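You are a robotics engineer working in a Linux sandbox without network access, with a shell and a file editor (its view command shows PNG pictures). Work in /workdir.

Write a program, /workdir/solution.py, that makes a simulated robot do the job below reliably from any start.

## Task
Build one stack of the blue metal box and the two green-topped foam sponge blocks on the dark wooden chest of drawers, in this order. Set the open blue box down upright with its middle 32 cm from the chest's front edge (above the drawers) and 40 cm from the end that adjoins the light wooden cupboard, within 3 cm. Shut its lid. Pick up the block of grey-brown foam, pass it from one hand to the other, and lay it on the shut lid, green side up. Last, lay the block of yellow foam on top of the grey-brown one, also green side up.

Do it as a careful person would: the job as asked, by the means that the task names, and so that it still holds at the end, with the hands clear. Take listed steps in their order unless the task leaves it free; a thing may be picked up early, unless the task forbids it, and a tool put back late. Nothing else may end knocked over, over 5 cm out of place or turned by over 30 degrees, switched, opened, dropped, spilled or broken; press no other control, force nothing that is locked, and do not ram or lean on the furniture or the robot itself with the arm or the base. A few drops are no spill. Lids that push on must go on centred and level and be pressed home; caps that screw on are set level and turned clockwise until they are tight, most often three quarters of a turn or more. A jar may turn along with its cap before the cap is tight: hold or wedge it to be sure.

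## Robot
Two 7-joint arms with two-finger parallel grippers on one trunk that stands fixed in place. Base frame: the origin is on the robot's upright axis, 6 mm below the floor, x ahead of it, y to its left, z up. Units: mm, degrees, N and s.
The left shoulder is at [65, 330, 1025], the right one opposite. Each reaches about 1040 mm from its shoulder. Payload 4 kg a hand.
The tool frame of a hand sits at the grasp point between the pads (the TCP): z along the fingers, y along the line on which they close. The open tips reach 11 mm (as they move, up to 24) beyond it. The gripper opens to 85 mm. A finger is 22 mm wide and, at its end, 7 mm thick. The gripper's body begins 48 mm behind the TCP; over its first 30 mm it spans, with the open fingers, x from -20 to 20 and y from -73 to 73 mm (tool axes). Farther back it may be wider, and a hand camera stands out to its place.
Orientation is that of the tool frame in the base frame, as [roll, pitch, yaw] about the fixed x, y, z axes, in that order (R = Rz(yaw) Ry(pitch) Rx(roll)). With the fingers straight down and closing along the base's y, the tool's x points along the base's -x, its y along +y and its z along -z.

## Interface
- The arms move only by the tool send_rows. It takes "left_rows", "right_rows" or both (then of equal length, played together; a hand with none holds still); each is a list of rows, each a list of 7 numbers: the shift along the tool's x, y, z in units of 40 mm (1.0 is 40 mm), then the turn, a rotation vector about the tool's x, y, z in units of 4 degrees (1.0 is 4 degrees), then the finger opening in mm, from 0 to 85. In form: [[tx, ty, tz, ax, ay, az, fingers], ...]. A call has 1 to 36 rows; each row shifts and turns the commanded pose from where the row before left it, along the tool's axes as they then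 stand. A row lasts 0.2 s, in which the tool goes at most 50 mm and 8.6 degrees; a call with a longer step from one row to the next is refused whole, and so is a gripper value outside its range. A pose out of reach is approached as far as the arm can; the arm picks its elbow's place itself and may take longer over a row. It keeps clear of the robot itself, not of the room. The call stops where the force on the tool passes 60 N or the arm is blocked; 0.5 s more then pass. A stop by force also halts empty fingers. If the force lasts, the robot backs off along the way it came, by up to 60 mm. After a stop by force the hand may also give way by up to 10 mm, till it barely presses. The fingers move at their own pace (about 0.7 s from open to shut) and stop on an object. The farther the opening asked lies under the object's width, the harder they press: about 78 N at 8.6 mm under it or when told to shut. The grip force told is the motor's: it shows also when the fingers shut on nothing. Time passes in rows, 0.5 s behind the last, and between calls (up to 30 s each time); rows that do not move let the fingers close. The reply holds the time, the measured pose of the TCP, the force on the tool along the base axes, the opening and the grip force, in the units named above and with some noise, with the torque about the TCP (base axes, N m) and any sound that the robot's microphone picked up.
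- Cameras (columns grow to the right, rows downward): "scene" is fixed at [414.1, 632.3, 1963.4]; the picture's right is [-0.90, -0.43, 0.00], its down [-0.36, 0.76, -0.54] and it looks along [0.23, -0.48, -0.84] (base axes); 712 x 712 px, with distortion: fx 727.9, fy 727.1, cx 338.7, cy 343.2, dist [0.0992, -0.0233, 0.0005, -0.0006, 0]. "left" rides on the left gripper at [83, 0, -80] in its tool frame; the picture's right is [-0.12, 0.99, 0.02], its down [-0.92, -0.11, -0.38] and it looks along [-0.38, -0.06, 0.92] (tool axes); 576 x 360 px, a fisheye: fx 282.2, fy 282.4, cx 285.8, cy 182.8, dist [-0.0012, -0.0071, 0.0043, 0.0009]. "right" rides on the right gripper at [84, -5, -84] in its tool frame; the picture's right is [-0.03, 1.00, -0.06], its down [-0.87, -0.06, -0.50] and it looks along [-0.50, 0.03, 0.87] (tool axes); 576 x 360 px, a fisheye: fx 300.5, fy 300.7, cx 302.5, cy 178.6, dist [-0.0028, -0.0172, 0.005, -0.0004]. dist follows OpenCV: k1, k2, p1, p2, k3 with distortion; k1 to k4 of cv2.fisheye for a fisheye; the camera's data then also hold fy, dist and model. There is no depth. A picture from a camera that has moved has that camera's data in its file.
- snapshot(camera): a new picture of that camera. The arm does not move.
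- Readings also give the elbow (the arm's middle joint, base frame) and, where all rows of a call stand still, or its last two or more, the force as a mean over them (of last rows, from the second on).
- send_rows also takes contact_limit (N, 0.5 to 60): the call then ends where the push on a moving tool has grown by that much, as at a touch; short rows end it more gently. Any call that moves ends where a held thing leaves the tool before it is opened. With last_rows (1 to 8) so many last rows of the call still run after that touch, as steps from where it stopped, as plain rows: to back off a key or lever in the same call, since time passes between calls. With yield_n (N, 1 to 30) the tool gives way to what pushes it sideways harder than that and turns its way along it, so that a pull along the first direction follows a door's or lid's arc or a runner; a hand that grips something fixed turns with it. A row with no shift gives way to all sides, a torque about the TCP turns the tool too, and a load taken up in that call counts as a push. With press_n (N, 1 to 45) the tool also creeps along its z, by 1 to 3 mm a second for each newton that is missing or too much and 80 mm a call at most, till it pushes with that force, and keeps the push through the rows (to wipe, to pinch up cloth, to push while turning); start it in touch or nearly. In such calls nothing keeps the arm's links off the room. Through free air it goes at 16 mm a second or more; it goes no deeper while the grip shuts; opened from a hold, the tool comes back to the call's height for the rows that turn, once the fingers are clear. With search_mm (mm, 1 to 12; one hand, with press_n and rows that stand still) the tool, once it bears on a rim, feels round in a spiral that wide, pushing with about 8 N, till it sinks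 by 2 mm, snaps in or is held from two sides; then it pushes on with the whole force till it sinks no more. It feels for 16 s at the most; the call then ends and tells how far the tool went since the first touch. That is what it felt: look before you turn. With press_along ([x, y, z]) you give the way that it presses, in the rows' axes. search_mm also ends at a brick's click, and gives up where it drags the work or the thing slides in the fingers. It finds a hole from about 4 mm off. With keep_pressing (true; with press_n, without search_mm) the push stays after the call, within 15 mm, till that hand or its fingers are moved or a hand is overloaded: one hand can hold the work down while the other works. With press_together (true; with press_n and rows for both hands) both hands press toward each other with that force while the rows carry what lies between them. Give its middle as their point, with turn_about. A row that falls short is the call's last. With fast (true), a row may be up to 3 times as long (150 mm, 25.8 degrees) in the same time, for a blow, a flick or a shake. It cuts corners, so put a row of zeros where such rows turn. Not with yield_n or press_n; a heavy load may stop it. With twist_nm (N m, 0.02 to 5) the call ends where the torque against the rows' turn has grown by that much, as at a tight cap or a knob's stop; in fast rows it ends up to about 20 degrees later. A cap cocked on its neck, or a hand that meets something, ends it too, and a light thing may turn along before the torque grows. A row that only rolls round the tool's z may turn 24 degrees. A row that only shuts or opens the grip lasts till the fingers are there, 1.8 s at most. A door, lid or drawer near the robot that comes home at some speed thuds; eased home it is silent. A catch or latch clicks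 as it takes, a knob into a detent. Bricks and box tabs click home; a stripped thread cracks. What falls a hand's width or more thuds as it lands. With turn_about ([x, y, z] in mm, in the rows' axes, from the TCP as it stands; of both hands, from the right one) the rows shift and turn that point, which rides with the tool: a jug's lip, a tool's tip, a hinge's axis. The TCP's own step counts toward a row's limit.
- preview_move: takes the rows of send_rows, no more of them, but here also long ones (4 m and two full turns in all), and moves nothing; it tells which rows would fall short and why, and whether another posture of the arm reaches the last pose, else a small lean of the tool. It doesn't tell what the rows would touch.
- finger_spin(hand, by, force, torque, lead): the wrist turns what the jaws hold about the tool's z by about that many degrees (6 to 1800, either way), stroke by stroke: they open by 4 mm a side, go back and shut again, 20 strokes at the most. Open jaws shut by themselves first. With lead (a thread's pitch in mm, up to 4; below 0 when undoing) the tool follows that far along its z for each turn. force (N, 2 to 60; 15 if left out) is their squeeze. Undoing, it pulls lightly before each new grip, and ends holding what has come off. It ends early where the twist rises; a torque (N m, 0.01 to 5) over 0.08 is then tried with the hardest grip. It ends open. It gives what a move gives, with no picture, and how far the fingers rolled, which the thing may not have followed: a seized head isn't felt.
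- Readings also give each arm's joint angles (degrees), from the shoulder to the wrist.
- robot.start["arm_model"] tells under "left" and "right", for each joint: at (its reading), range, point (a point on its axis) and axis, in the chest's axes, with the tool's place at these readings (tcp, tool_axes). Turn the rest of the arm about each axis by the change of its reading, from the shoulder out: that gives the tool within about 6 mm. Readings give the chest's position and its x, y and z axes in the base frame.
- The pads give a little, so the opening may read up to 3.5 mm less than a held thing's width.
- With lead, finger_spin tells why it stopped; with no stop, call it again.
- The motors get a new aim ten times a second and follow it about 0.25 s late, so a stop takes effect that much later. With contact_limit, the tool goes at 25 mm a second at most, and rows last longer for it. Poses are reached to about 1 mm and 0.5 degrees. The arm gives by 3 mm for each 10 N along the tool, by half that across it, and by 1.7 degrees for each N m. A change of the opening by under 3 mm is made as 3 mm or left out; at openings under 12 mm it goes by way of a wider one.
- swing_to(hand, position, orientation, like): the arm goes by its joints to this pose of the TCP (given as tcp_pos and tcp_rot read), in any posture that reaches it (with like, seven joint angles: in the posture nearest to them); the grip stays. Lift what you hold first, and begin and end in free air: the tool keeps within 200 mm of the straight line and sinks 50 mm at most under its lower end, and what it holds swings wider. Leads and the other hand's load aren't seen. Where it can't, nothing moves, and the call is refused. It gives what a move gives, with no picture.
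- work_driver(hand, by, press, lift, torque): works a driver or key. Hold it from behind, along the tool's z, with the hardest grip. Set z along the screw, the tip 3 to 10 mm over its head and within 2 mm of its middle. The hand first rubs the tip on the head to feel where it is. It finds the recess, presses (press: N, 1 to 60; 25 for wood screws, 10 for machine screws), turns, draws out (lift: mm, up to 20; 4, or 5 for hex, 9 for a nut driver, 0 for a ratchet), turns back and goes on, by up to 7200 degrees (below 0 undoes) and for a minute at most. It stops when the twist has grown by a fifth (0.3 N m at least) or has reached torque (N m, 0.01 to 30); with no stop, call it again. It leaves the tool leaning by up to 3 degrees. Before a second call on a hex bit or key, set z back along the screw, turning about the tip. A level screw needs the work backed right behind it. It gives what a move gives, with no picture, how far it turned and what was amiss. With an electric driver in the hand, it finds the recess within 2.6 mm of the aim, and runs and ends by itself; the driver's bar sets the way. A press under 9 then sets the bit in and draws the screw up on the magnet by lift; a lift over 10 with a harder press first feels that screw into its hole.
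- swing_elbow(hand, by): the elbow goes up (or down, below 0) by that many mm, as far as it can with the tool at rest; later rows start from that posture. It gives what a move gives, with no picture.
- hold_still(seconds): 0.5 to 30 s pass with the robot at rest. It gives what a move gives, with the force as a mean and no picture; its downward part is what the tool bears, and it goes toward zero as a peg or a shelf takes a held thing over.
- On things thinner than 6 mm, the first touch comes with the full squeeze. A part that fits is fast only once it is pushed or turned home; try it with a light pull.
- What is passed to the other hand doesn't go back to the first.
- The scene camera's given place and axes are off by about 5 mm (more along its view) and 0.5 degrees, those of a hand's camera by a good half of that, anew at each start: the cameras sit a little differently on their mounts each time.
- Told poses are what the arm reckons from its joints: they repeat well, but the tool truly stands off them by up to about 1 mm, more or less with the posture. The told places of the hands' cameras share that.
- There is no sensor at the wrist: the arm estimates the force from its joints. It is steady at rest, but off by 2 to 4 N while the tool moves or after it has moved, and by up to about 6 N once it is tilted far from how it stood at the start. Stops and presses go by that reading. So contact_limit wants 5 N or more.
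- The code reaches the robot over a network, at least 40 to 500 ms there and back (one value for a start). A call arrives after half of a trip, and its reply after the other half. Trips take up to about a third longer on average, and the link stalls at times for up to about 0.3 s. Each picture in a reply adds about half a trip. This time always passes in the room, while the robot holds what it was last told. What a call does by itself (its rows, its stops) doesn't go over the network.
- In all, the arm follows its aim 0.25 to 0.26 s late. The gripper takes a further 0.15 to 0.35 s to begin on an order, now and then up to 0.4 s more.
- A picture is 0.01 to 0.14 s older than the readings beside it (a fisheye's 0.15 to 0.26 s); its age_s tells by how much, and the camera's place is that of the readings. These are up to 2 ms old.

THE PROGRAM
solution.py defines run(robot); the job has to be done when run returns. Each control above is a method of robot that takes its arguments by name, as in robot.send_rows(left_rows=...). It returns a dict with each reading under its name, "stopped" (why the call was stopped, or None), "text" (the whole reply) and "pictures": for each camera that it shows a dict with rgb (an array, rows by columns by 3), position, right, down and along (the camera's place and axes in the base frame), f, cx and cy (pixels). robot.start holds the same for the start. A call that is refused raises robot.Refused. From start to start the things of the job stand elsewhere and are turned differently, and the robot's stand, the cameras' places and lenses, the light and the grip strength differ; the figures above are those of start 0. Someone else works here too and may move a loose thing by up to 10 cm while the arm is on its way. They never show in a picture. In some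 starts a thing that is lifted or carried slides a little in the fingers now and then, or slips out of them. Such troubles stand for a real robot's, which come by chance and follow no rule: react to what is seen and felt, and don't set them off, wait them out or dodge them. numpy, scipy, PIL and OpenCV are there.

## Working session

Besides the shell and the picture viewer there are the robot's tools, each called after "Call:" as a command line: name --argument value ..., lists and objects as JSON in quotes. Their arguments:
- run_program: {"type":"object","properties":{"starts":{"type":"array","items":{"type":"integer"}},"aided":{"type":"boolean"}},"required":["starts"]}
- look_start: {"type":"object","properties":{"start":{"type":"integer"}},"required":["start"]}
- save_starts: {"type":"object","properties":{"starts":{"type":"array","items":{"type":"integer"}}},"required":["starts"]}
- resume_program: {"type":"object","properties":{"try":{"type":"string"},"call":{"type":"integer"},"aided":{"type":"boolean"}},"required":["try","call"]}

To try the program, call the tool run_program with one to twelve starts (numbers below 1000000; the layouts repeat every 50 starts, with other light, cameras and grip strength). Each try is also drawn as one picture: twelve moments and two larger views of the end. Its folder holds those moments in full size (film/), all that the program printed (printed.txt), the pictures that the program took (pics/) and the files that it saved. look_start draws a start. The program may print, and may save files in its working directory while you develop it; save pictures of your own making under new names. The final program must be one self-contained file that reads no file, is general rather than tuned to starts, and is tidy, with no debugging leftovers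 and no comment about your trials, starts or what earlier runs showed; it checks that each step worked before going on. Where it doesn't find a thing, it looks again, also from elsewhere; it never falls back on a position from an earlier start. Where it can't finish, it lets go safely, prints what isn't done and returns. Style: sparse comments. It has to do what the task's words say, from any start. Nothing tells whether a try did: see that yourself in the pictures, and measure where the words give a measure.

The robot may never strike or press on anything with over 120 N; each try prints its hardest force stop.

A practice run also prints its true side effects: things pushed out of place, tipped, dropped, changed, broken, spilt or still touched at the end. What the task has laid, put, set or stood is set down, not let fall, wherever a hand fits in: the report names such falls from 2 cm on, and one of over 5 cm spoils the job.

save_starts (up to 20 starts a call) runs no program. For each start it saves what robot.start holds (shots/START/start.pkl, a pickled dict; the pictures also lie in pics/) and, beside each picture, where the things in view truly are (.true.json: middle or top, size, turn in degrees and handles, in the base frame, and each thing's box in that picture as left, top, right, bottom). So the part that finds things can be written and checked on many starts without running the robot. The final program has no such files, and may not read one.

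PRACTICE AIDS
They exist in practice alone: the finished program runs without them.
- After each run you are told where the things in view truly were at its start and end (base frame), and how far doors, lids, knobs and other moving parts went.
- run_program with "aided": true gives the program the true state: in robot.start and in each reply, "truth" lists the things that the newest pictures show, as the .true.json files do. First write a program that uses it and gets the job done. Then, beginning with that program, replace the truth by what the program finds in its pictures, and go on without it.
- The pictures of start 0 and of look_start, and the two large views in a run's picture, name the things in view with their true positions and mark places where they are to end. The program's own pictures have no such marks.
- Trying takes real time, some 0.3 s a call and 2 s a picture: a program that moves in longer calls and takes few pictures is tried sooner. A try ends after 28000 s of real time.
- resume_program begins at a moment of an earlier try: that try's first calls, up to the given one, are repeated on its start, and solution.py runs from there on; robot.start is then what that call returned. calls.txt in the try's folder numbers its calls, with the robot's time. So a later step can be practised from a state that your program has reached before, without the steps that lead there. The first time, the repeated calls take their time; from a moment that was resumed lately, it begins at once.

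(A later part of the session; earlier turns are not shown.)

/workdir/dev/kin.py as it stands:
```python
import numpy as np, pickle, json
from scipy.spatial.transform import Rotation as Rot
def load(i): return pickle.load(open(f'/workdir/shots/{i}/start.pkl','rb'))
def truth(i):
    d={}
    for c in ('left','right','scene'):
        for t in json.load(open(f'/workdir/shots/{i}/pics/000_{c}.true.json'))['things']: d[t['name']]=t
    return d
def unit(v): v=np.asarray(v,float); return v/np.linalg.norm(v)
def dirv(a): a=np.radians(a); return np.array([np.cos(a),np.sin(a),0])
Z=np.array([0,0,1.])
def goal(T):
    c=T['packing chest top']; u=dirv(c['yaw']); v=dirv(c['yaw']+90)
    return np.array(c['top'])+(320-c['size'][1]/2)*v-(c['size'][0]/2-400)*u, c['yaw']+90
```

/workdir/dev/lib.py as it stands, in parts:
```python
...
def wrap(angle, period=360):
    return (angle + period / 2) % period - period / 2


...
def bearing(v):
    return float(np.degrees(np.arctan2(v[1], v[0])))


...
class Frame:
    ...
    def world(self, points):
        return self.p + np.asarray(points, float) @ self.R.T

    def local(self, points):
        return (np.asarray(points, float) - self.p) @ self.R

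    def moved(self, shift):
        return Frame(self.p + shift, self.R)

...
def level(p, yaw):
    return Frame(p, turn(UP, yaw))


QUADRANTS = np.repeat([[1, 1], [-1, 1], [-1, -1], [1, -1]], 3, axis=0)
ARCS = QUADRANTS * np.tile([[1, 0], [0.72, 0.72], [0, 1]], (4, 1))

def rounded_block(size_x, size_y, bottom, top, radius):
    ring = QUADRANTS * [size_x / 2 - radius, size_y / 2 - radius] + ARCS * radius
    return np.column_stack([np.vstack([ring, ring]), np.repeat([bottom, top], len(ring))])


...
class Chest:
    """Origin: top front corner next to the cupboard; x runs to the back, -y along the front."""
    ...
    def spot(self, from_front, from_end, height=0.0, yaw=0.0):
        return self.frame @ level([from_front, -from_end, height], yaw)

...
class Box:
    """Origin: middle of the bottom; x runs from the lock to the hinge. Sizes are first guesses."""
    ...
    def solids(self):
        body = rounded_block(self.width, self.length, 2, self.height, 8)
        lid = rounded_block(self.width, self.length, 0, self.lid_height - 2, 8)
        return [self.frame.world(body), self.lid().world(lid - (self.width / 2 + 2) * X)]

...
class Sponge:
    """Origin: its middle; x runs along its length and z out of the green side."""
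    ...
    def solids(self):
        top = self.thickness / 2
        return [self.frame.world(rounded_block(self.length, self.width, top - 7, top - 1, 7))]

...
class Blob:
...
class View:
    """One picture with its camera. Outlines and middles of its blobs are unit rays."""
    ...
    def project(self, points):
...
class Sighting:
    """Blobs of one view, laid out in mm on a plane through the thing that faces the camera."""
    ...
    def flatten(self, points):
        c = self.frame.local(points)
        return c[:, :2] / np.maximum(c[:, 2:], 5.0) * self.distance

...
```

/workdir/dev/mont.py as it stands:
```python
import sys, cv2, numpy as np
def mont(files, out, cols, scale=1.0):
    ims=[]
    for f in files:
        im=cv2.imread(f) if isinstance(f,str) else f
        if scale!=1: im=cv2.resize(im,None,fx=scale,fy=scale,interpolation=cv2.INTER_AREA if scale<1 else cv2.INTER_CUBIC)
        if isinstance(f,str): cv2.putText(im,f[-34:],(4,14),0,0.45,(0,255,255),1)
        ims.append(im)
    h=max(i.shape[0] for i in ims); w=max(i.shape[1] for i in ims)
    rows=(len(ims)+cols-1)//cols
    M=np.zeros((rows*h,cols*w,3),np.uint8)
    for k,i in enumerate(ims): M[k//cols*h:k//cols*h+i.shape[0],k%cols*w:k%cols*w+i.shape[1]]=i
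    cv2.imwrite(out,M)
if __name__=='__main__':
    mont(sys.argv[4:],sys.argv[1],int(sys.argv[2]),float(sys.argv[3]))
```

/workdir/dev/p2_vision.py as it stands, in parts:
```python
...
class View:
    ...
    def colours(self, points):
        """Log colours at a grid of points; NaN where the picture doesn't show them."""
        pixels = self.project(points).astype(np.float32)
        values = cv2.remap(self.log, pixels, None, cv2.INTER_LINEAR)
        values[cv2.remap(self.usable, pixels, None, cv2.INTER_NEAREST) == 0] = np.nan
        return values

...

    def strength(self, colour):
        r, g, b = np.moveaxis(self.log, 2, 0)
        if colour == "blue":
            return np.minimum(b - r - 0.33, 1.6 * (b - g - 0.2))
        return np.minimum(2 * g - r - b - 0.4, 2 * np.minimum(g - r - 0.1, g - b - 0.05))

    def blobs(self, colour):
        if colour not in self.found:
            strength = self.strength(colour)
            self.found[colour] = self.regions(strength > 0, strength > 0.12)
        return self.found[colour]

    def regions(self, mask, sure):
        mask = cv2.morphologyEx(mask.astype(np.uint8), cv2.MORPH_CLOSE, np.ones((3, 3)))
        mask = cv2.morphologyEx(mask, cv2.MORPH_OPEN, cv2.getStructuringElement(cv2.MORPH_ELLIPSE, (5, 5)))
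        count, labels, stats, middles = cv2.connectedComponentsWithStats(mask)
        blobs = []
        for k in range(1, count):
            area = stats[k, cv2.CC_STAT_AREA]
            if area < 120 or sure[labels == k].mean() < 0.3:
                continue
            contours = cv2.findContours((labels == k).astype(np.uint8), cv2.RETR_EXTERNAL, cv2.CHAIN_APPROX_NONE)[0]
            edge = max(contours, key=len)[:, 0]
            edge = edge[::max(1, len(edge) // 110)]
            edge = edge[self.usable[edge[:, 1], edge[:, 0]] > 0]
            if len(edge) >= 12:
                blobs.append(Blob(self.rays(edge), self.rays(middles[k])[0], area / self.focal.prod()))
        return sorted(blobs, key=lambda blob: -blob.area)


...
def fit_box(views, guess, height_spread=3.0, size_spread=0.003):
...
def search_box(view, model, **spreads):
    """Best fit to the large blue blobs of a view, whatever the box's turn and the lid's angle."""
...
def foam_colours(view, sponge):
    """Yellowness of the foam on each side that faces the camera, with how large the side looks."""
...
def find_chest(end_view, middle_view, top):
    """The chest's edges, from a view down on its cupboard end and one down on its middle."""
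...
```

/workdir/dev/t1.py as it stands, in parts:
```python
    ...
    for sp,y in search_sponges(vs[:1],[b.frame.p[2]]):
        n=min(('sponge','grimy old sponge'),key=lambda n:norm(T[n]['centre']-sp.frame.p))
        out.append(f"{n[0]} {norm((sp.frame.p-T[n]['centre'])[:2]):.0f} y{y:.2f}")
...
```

```bash
cd /workdir && cat runs/009_start1/log.txt runs/009_start31/log.txt && cat > dev/ds.py <<'E'
import sys,os,time,glob,pickle; sys.path.insert(0,'/workdir/dev')
from lib import *
from mont import mont
np.set_printoptions(precision=1,suppress=True,linewidth=200)
def runs(pat):
    return sorted(glob.glob(f'/workdir/runs/{pat}'),key=lambda d:(d.split('/')[-1][:3],int(d.split('start')[-1])))
def data(d): return pickle.load(open(d+'/shots.pkl','rb'))
def view(s): return View(s['pic'],s['hidden'],s['tag'][1]!='scene')
def true_box(T):
    b=T['cash box']; return Box(level([*b['centre'][:2],b['foot_top_z'][0]],wrap(b['yaw']+90)),*b['size'],T['cash box lid']['now'])
def true_chest(T):
    c=T['packing chest top']; f=level(c['top'],c['yaw']+90); return Chest(f@Frame([-c['size'][1]/2,c['size'][0]/2,0]),c['size'][1])
def true_sponge(T,n):
    c=np.array(T[n]['corners']); e=max([c[1]-c[0],c[2]-c[1]],key=lambda v:np.hypot(*v[:2])); w=min([c[1]-c[0],c[2]-c[1]],key=lambda v:np.hypot(*v[:2]))
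    return Sponge(level(T[n]['centre'],bearing(e)),np.hypot(*e[:2]),np.hypot(*w[:2]))
def draw(s,v,solids=(),lines=(),mask=True,scale=1):
    im=np.ascontiguousarray(np.asarray(s['pic']['rgb'])[...,::-1]).astype(np.uint8)
    if mask: im[v.usable==0]=(im[v.usable==0]*0.6+[0,0,70]).astype(np.uint8)
    if scale!=1: im=cv2.resize(im,None,fx=scale,fy=scale,interpolation=cv2.INTER_CUBIC)
    P=lambda x: ((v.project(x)+0.5)*scale-0.5)
    for so in solids:
        sg=Sighting(v,[Blob(np.array([v.frame.z]),v.frame.z,0)],so.mean(0)); h=so[cv2.convexHull(sg.flatten(so).astype(np.float32),returnPoints=False)[:,0]]
        pts=np.vstack([np.linspace(a,b,8) for a,b in zip(h,np.roll(h,-1,0))])
        cv2.polylines(im,[(P(pts)*16).astype(np.int32)],True,(0,255,255),1,cv2.LINE_AA,4)
    for a,b in lines: cv2.polylines(im,[(P(np.linspace(a,b,30))*16).astype(np.int32)],False,(0,255,0),1,cv2.LINE_AA,4)
    return im
E
python3 - <<'E'
import sys; sys.path.insert(0,'/workdir/dev')
from ds import *
ims=[]
for d in runs('009_*')[:6]:
    D=data(d)
    for s in D['shots'][:2]:
        v=view(s); c=true_chest(s['truth'])
        ims.append(draw(s,v,true_box(s['truth']).solids(),[(c.spot(0,0).p,c.spot(0,900).p),(c.spot(0,0).p,c.spot(c.depth,0).p)]))
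mont(ims,'view/m1.png',3,0.95)
E
```

```text
[1] swing swing<run t9  | r [ 429.9 -290.2 1189.6] F[0 2 1] w85.1 g0.0 q[ 12 -16   0 104   8  58 -13]
[2] swing swing<run t18  | l [ 429.3  289.6 1190.3] F[-2  2  0] w85.1 g0.0 q[ 11 -16   0 104   8  58 -13]
[3] send_ run<run t21  | l [ 585.2  336.9 1146.7] F[-1  2  0] w85.1 g0.1 q[  9   1  11 102  -3  34   4] | r [ 573.8 -124.5 1149.2] F[0 0 0] w85.1 g0.2 q[ 20  12 -14  85  25  55 -42]
   pic (5, 'left', 'look<_spy_look')
   pic (6, 'right', 'look<_spy_look')
   pic (7, 'scene', 'look<_spy_look')
[1] swing swing<run t8  | r [ 429.9 -290.  1190.2] F[0 0 0] w85.0 g0.1 q[ 10 -16  -1 103   7  59 -13]
[2] swing swing<run t15  | l [ 429.9  289.9 1190.2] F[-1 -1  0] w85.0 g0.1 q[ 11 -16   0 103   7  58 -13]
[3] send_ run<run t18  | l [ 562.9  534.9 1151.7] F[-2 -1  3] w85.0 g0.0 q[ -2   9  38  91 -35  55  52] | r [ 565.8   81.5 1153.9] F[ 0 -1  1] w85.0 g0.1 q[ 40  32 -24  58  45  75 -64]
   pic (5, 'left', 'look<_spy_look')
   pic (6, 'right', 'look<_spy_look')
   pic (7, 'scene', 'look<_spy_look')
```

View /workdir/view/m1.png

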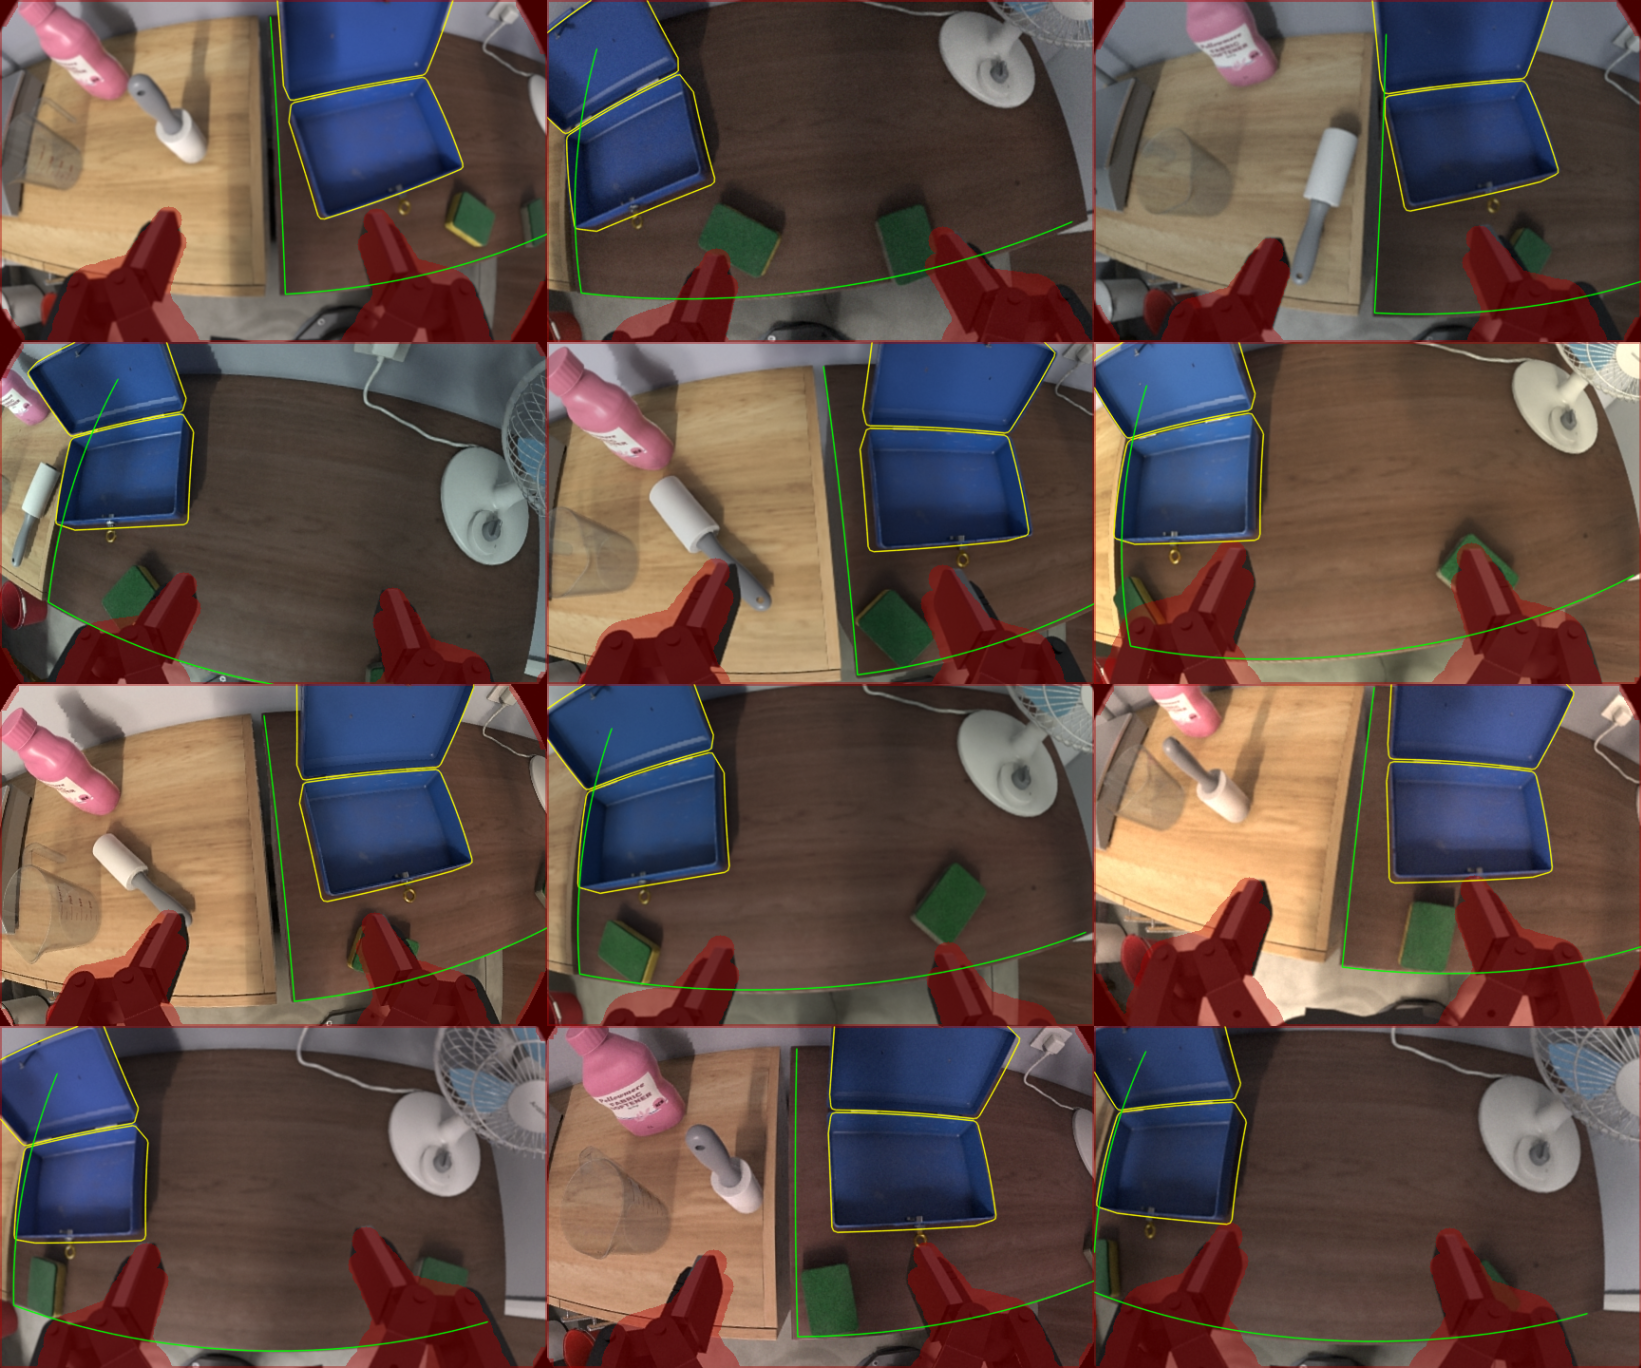

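```bash
cd /workdir && cat > dev/t2.py <<'E'
from ds import *
for d in runs(sys.argv[1]):
    D=data(d); t=time.time(); S=D['shots']; vs=[view(s) for s in S[:3]]; T=S[2]['truth']
    tb=true_box(T); tc=true_chest(T)
    b0,sc=search_box(View(D['start']['pictures']['scene']),Box(level([0,0,860],0)),height_spread=15,size_spread=0.03)
    b,sc=fit_box(vs[:2],b0,height_spread=30,size_spread=0.03)
    print(d[-3:],b.frame.p-tb.frame.p,f'{b.frame.yaw-tb.frame.yaw:.1f}',np.array([b.length-tb.length,b.width-tb.width,b.height-tb.height,b.angle]),f'{sc:.2f}',end=' ')
    try:
        c=find_chest(vs[0],vs[1],b.frame.p[2]); print('chest',tc.frame.local(c.spot(320,400).p)-[320,-400,0],f'{c.frame.yaw-tc.frame.yaw:.1f} {c.depth-tc.depth:.0f}',f'{time.time()-t:.1f}s')
    except Setback as e: print(e)
E
python3 dev/t2.py '009_*'; python3 - <<'E'
import sys; sys.path.insert(0,'/workdir/dev')
from ds import *
ims=[]
for d in runs('009_*')[2:4]:
    D=data(d)
    for s,x in zip(D['shots'][:2],(290,0)):
        v=view(s); im=draw(s,v,true_box(s['truth']).solids(),mask=False,scale=3)
        for b in v.blobs('blue'):
            for p in (v.project(v.frame.p+b.outline*300)+.5)*3: cv2.circle(im,p.astype(int).tolist(),2,(0,0,255),-1)
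        ims.append(im[:720,x*3:x*3+750])
mont(ims,'view/m1.png',2,1)
E
```

```text
rt1 [-0.1  0.5 17.9] 0.1 [-14.5  -5.8  -4.  106.6] 0.85 the two views of the chest's front edge disagree
rt2 [5.8 3.9 8.2] 0.3 [-10.1  -6.7  -2.4 104.5] 0.85 the two views of the chest's front edge disagree
rt3 [ 0.5  3.5 16.1] 0.2 [-14.9  -8.8  -6.5 105.1] 0.87 the two views of the chest's front edge disagree
rt6 [ 3.7 -0.3  6.7] -0.6 [-12.3  -6.   -4.6 105. ] 0.88 the two views of the chest's front edge disagree
rt8 [ 7.  -0.7  7.7] -0.1 [-13.   -9.   -3.9 105.9] 0.84 the two views of the chest's front edge disagree
rt9 [4.2 4.2 8.8] 0.6 [ -9.2  -6.2  -5.1 105.8] 0.87 the two views of the chest's front edge disagree
t12 [-0.8  3.1 17.9] 0.4 [ -6.5  -6.1  -5.7 106.5] 0.82 the two views of the chest's front edge disagree
t14 [-0.2 -4.3 11.8] 0.0 [-12.2  -5.   -4.  105.4] 0.83 the two views of the chest's front edge disagree
t18 [ 0.6  2.5 12.8] -0.4 [-10.5  -7.5  -5.9 105.9] 0.87 the two views of the chest's front edge disagree
t20 [ 0.9  5.8 11.7] -0.3 [-10.9  -7.6  -5.6 106.1] 0.91 the two views of the chest's front edge disagree
t21 [ 1.1  3.  11.3] 0.0 [-10.7  -7.1  -5.6 104.6] 0.81 the two views of the chest's front edge disagree
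t31 [6.8 1.7 8.4] -0.9 [-13.3  -7.9  -5.6 105.1] 0.86 the two views of the chest's front edge disagree
```

View /workdir/view/m1.png

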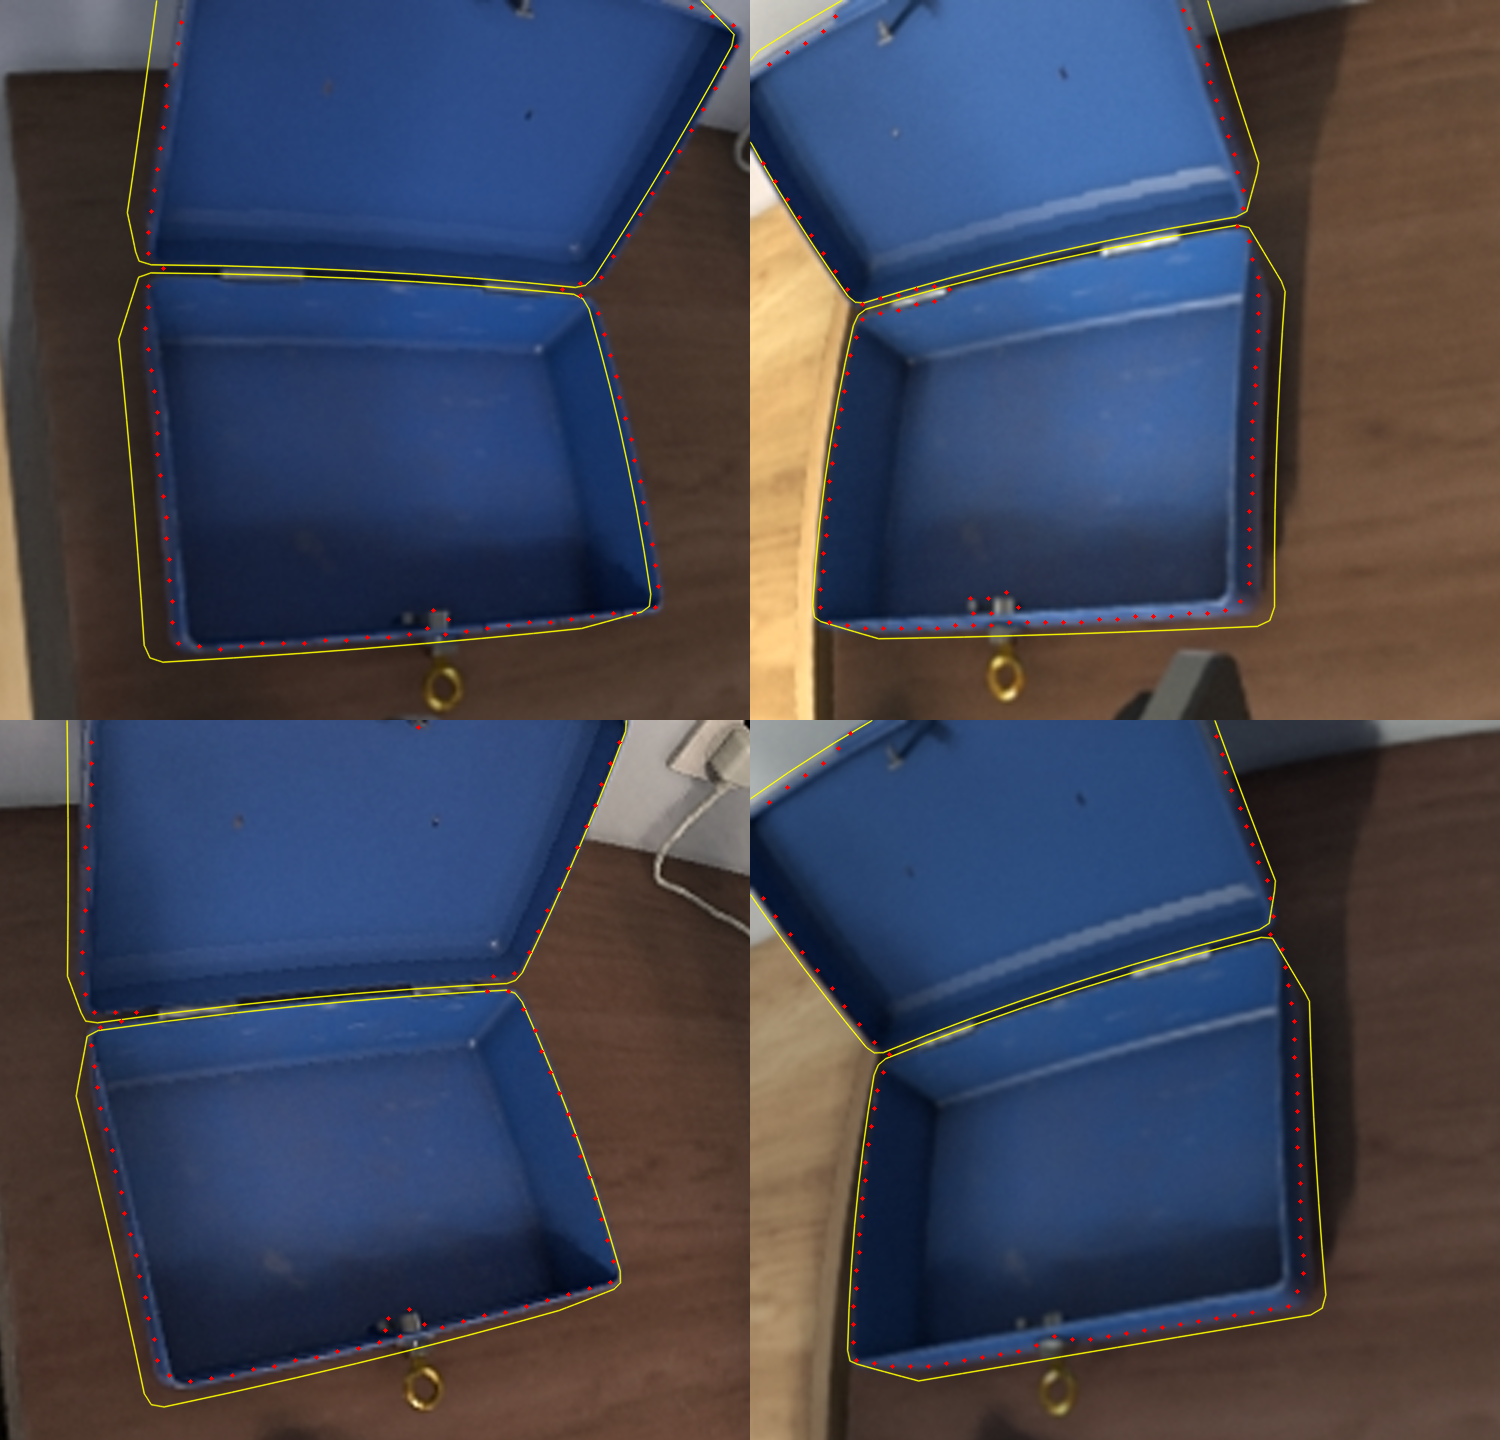

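```bash
cd /workdir && python3 - <<'E'
s=open('/workdir/dev/p1_geometry.py').read()
s=s.replace('''def rounded_block(size_x, size_y, bottom, top, radius):
    ring = QUADRANTS * [size_x / 2 - radius, size_y / 2 - radius] + ARCS * radius
    return np.column_stack([np.vstack([ring, ring]), np.repeat([bottom, top], len(ring))])
''','''def rounded_block(size_x, size_y, radius, *layers):
    """Corner points of a block with rounded upright edges; a layer is a height and an inset."""
    rings = [(QUADRANTS * (np.array([size_x, size_y]) / 2 - radius - inset) + ARCS * radius, z) for z, inset in layers]
    return np.vstack([np.column_stack([ring, np.full(len(ring), z)]) for ring, z in rings])
''')
s=s.replace('''rounded_block(self.width, self.length, 2, self.height, 8)''','''rounded_block(self.width, self.length, 7, (2, 7), (self.height, 0))''')
s=s.replace('''rounded_block(self.width, self.length, 0, self.lid_height - 2, 8)''','''rounded_block(self.width, self.length, 7, (0, 0), (self.lid_height - 2, 4))''')
s=s.replace('''rounded_block(self.length, self.width, top - 7, top - 1, 7)''','''rounded_block(self.length, self.width, 7, (top - 7, 0), (top - 1, 0))''')
open('/workdir/dev/p1_geometry.py','w').write(s)
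s=open('/workdir/dev/p2_vision.py').read()
a=s.index('    def strength(self, colour):'); b=s.index('    def regions(self')
s=s[:a]+'''    def blobs(self, colour):
        if colour not in self.found:
            r, g, b = np.moveaxis(self.log, 2, 0)
            if colour == "blue":
                hue, sure = b - r, np.minimum(b - r - 0.33, 1.6 * (b - g - 0.2))
            else:
                hue = 2 * g - r - b
                sure = np.minimum(hue - 0.4, 2 * np.minimum(g - r - 0.1, g - b - 0.05))
            mask = sure > 0
            if colour == "blue":
                near = cv2.dilate(cv2.erode(mask.astype(np.uint8), np.ones((3, 3))), np.ones((15, 15))) > 0
                ground = cv2.erode(cv2.GaussianBlur(hue, (0, 0), 2), np.ones((17, 17)))
                mask |= near & (hue > np.maximum(ground + THR, FLOOR))
            self.found[colour] = self.regions(mask, sure > 0.12)
        return self.found[colour]

'''+s[b:]
s='THR, FLOOR = 0.35, -0.1\n'+s
open('/workdir/dev/p2_vision.py','w').write(s)
E
cat dev/p1_geometry.py dev/p2_vision.py dev/p3_rig.py > dev/lib.py
cat > dev/t3.py <<'E'
from ds import *
import lib
DS=[data(d) for d in runs('009_*')]
for lib.THR,lib.FLOOR in ((9,9),(0.5,0),(0.35,-0.1),(0.25,-0.2)):
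  for known in (0,1):
    E=[]
    for D in DS:
        S=D['shots']; vs=[view(s) for s in S[:2]]; T=S[2]['truth']; tb=true_box(T)
        b,sc=fit_box(vs,Box(tb.frame.moved([10,10,0])),height_spread=0.5 if known else 30,size_spread=0.03)
        E.append([*(b.frame.p-tb.frame.p),b.frame.yaw-tb.frame.yaw,b.length-tb.length,b.width-tb.width,b.height-tb.height,b.angle,sc*100])
    print(lib.THR,known,np.mean(E,0),np.std(E,0))
E
python3 dev/t3.py; python3 - <<'E'
import sys,os; sys.path.insert(0,'/workdir/dev')
from kin import *
S=np.array([truth(i)['cash box']['size']+truth(i)['packing chest top']['size']+[truth(i)['packing chest top']['top'][2]] for i in range(35)])
print(S.mean(0),S.std(0)); print(np.corrcoef(S.T).round(2))
E
```

```text
9 0 [ -1.3   1.    5.6  -0.1  -5.3  -2.3  -1.9 105.7  92.3] [2.2 3.1 2.4 0.5 1.7 1.3 1.3 0.6 2.9]
9 1 [ -0.1   2.    0.   -0.1  -3.6  -0.7  -1.3 105.5  92. ] [2.  3.4 0.  0.5 1.8 1.4 1.2 0.5 2.9]
0.5 0 [ -2.5   1.    3.8  -0.1  -2.5  -1.   -1.  106.1  93.5] [2.5 2.2 2.8 0.4 1.3 1.2 0.9 0.5 3.9]
0.5 1 [ -1.8   1.6   0.   -0.1  -1.3  -0.   -0.5 106.1  93.5] [2.5 2.2 0.  0.4 1.3 1.4 1.  0.5 3.7]
0.35 0 [ -2.5   0.7   2.5  -0.   -0.1  -0.2  -0.3 106.3  92. ] [2.7 2.1 2.8 0.4 1.2 1.4 1.  0.5 4. ]
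0.35 1 [ -2.    1.1   0.   -0.    0.7   0.5  -0.  106.2  91.8] [2.7 2.2 0.  0.4 1.2 1.5 1.1 0.4 4.2]
0.25 0 [ -2.2   0.4   1.3  -0.    2.    0.7   0.3 106.3  89.8] [2.9 2.1 2.3 0.4 1.2 1.3 1.  0.5 4.9]
0.25 1 [ -1.9   0.7   0.    0.    2.4   1.    0.4 106.3  89.8] [2.8 2.1 0.  0.4 1.3 1.4 1.1 0.5 5. ]
[249.88571429 167.94285714  52.97142857 947.62857143 507.85714286
 860.08571429] [ 3.81554286  2.62888197  0.94069015 10.56702611  5.68779574 10.98146862]
[[1.   0.99 0.37 0.68 0.69 0.54]
 [0.99 1.   0.38 0.69 0.7  0.56]
 [0.37 0.38 1.   0.61 0.62 0.46]
 [0.68 0.69 0.61 1.   1.   0.85]
 [0.69 0.7  0.62 1.   1.   0.85]
 [0.54 0.56 0.46 0.85 0.85 1.  ]]
```

```bash
cd /workdir && python3 - <<'E'
import sys; sys.path.insert(0,'/workdir/dev')
from ds import *
ims=[]
for d in runs('009_*'):
    D=data(d); row=[]
    for s,(a,b) in zip(D['shots'][:2],((-120,420),(100,850))):
        v=view(s); c=true_chest(s['truth'])
        x,y=np.meshgrid(np.arange(580,-120,-2.5),-np.arange(a,b,2.5),indexing='ij')
        im=np.nan_to_num(np.exp(v.colours(c.frame.world(np.stack([x,y,0*x],-1))))-8)
        row.append(np.clip(255*(np.maximum(im,0)/255)**0.7,0,255)[...,::-1].astype(np.uint8))
    ims.append(np.hstack(row))
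mont(ims,'view/m1.png',3,1)
E
```

```text
(no output)
```

View /workdir/view/m1.png

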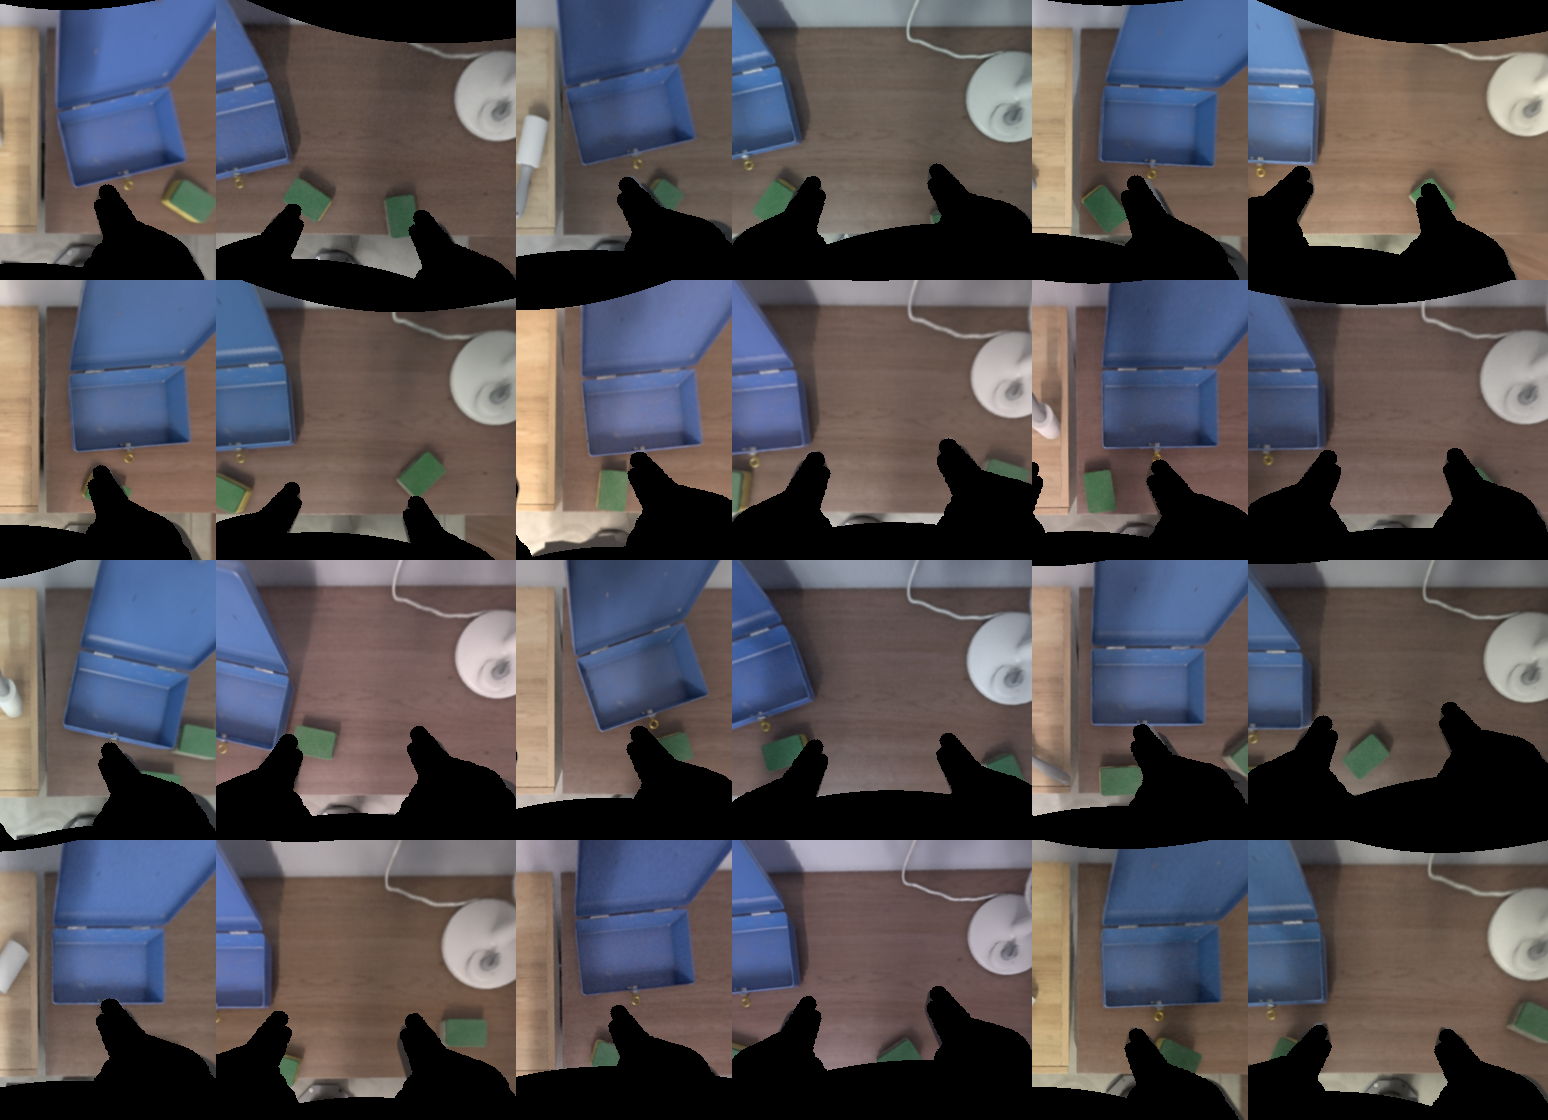

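```bash
cd /workdir && python3 - <<'E'
import sys; sys.path.insert(0,'/workdir/dev')
from ds import *
ims=[]
for d in runs('009_*'):
    D=data(d)
    for s in D['shots'][1:3]:
      v=view(s)
      for n in ('sponge','grimy old sponge'):
        sp=true_sponge(D['shots'][2]['truth'],n); c=v.project([sp.frame.p])[0].astype(int)
        im=draw(s,v,sp.solids()[:0],mask=False,scale=2)
        for b in v.blobs('green'):
            for p in (v.project(v.frame.p+b.outline[::3]*300)+.5)*2: cv2.circle(im,p.astype(int).tolist(),1,(0,0,255),-1)
        im=cv2.copyMakeBorder(im,100,100,100,100,0)[c[1]*2:c[1]*2+200,c[0]*2:c[0]*2+200]
        if im.shape[:2]!=(200,200): im=np.zeros((200,200,3),np.uint8)
        im=(255*(im/255)**0.75).astype(np.uint8)
        g=v.log[min(c[1],v.log.shape[0]-1),np.clip(c[0],0,v.log.shape[1]-1)]
        cv2.putText(im,f"{d[-2:]} {g[1]-g[0]:.2f} {g[1]-g[2]:.2f} "+' '.join(f'{y:.2f}' for y,w in foam_colours(v,sp)),(2,12),0,0.4,(255,255,255))
        ims.append(im)
mont(ims,'view/m1.png',8,1)
E
```

```text
(no output)
```

View /workdir/view/m1.png

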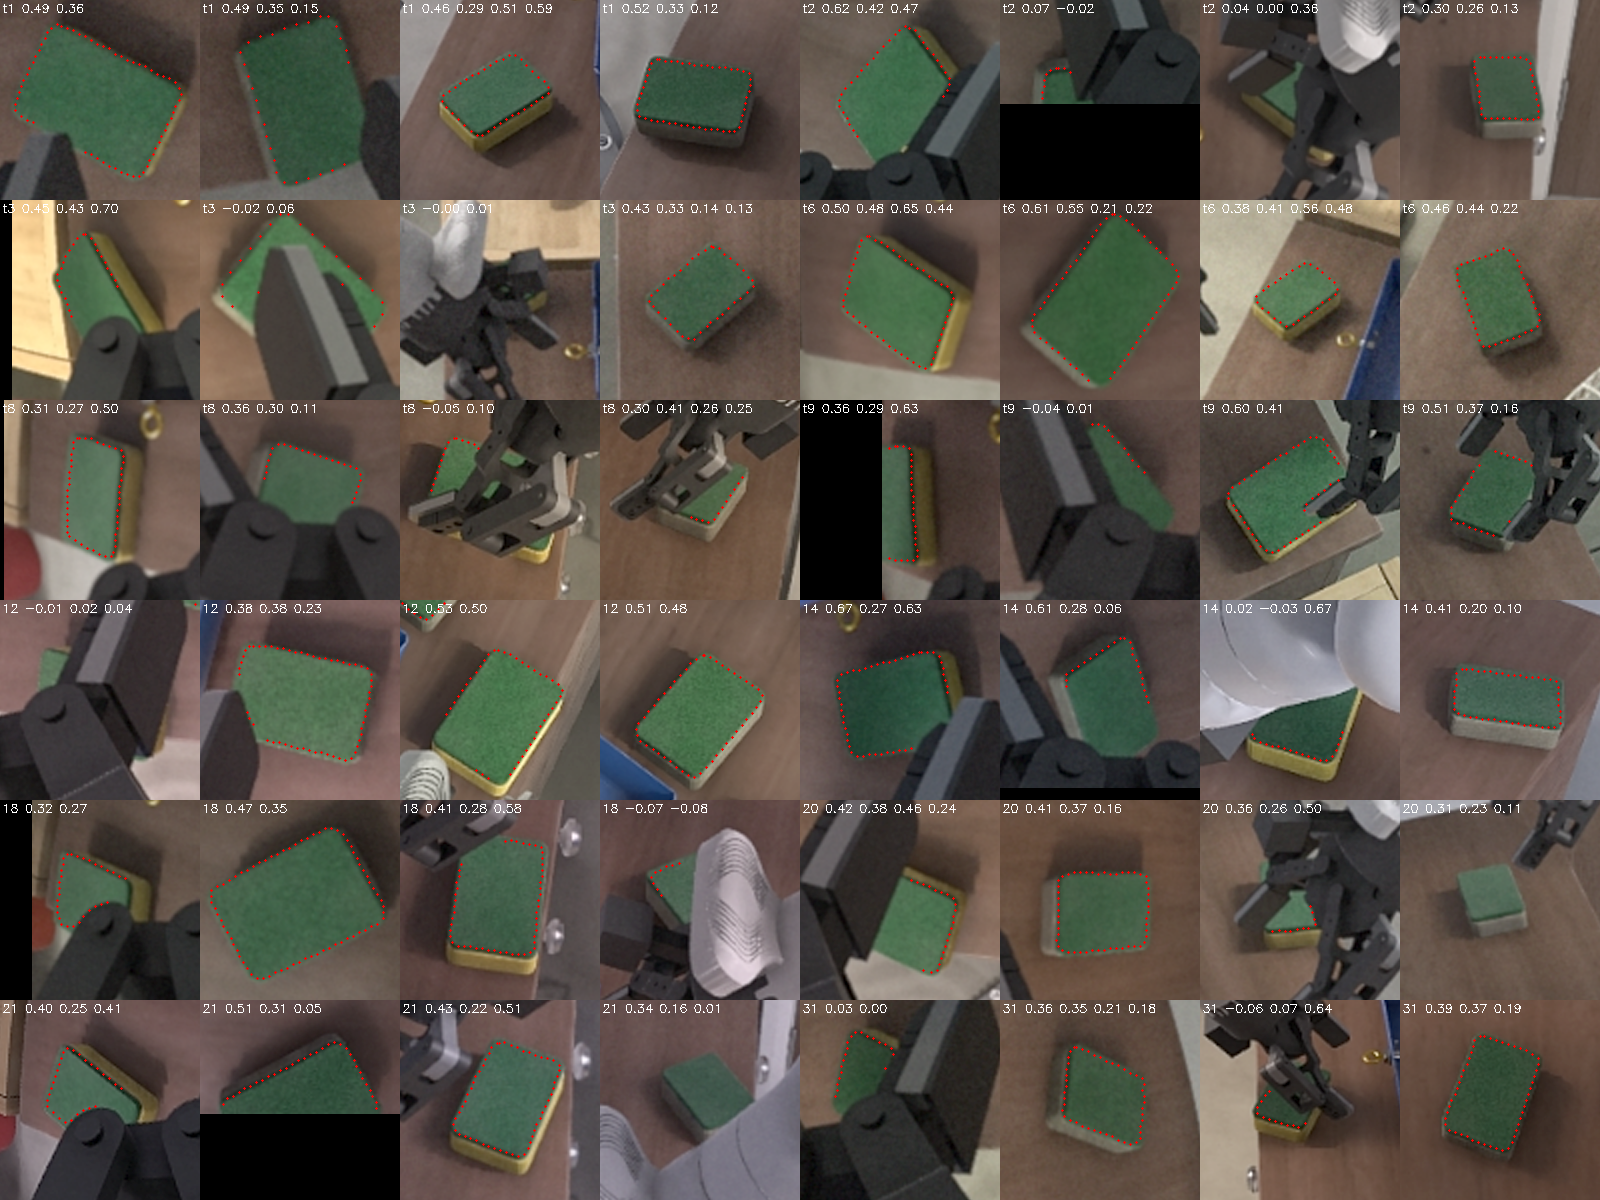

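```bash
cd /workdir && python3 - <<'E'
import sys; sys.path.insert(0,'/workdir/dev')
from ds import *
from kin import load,truth
items=[]
for d in runs('009_*'):
    D=data(d)
    for s in D['shots']: items.append((d[-2:]+s['tag'][1][0],view(s),D['shots'][2]['truth']))
for i in sorted(int(x) for x in os.listdir('/workdir/shots')):
    s=load(i)
    for c in s['pictures']: items.append((f's{i}{c[0]}',View(s['pictures'][c]),truth(i)))
for nm,f in (('min',lambda r,g,b:np.minimum(g-r,g-b+0.08)),('mix',lambda r,g,b:np.minimum(np.minimum(g-r,g-b+0.1),(2*g-r-b)/2))):
  fg=[];bg=[]
  for n,v,T in items:
    h=f(*np.moveaxis(v.log,2,0)); m=np.zeros(h.shape,np.uint8)
    for k in ('sponge','grimy old sponge'):
        if k not in T: continue
        sp=true_sponge(T,k); mm=np.zeros(h.shape,np.uint8); cv2.fillConvexPoly(mm,cv2.convexHull(v.project(sp.solids()[0]).astype(np.int32)),1); m|=mm
        x=h[(mm>0)&(h>0.1)]
        if len(x)>max(200,0.5*mm.sum()): fg.append((round(float(np.median(x)),2),n))
    h2=cv2.erode(cv2.dilate(h,np.ones((3,3))),np.ones((9,9))); h2[cv2.dilate(m,np.ones((25,25)))>0]=-1
    bg.append((round(float(np.sort(h2.ravel())[-200]),2),n))
  print(nm,sorted(fg)[:10],np.median([a for a,b in fg]),sorted(bg)[-10:])
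E
```

```text
min [(0.12, 's8l'), (0.2, 's16l'), (0.2, 's23l'), (0.21, 's28l'), (0.22, 's21l'), (0.23, '21l'), (0.23, '21s'), (0.23, 's9l'), (0.24, 's13l'), (0.24, 's21s')] 0.37 [(0.09, 's15r'), (0.09, 's2r'), (0.09, 's30r'), (0.09, 's32s'), (0.09, 's66s'), (0.1, 's22r'), (0.1, 't2r'), (0.11, 's51s'), (0.13, 's6s'), (0.13, 't6s')]
mix [(0.12, 's8l'), (0.2, '21l'), (0.2, 's16l'), (0.2, 's21l'), (0.2, 's23l'), (0.21, 's28l'), (0.23, 's13l'), (0.23, 's9l'), (0.24, '21s'), (0.24, 's20l')] 0.36 [(0.06, 't8s'), (0.06, 't9s'), (0.07, 's15r'), (0.07, 's22r'), (0.07, 's32s'), (0.08, 's30r'), (0.09, 's51s'), (0.09, 's66s'), (0.15, 's6s'), (0.15, 't6s')]
```

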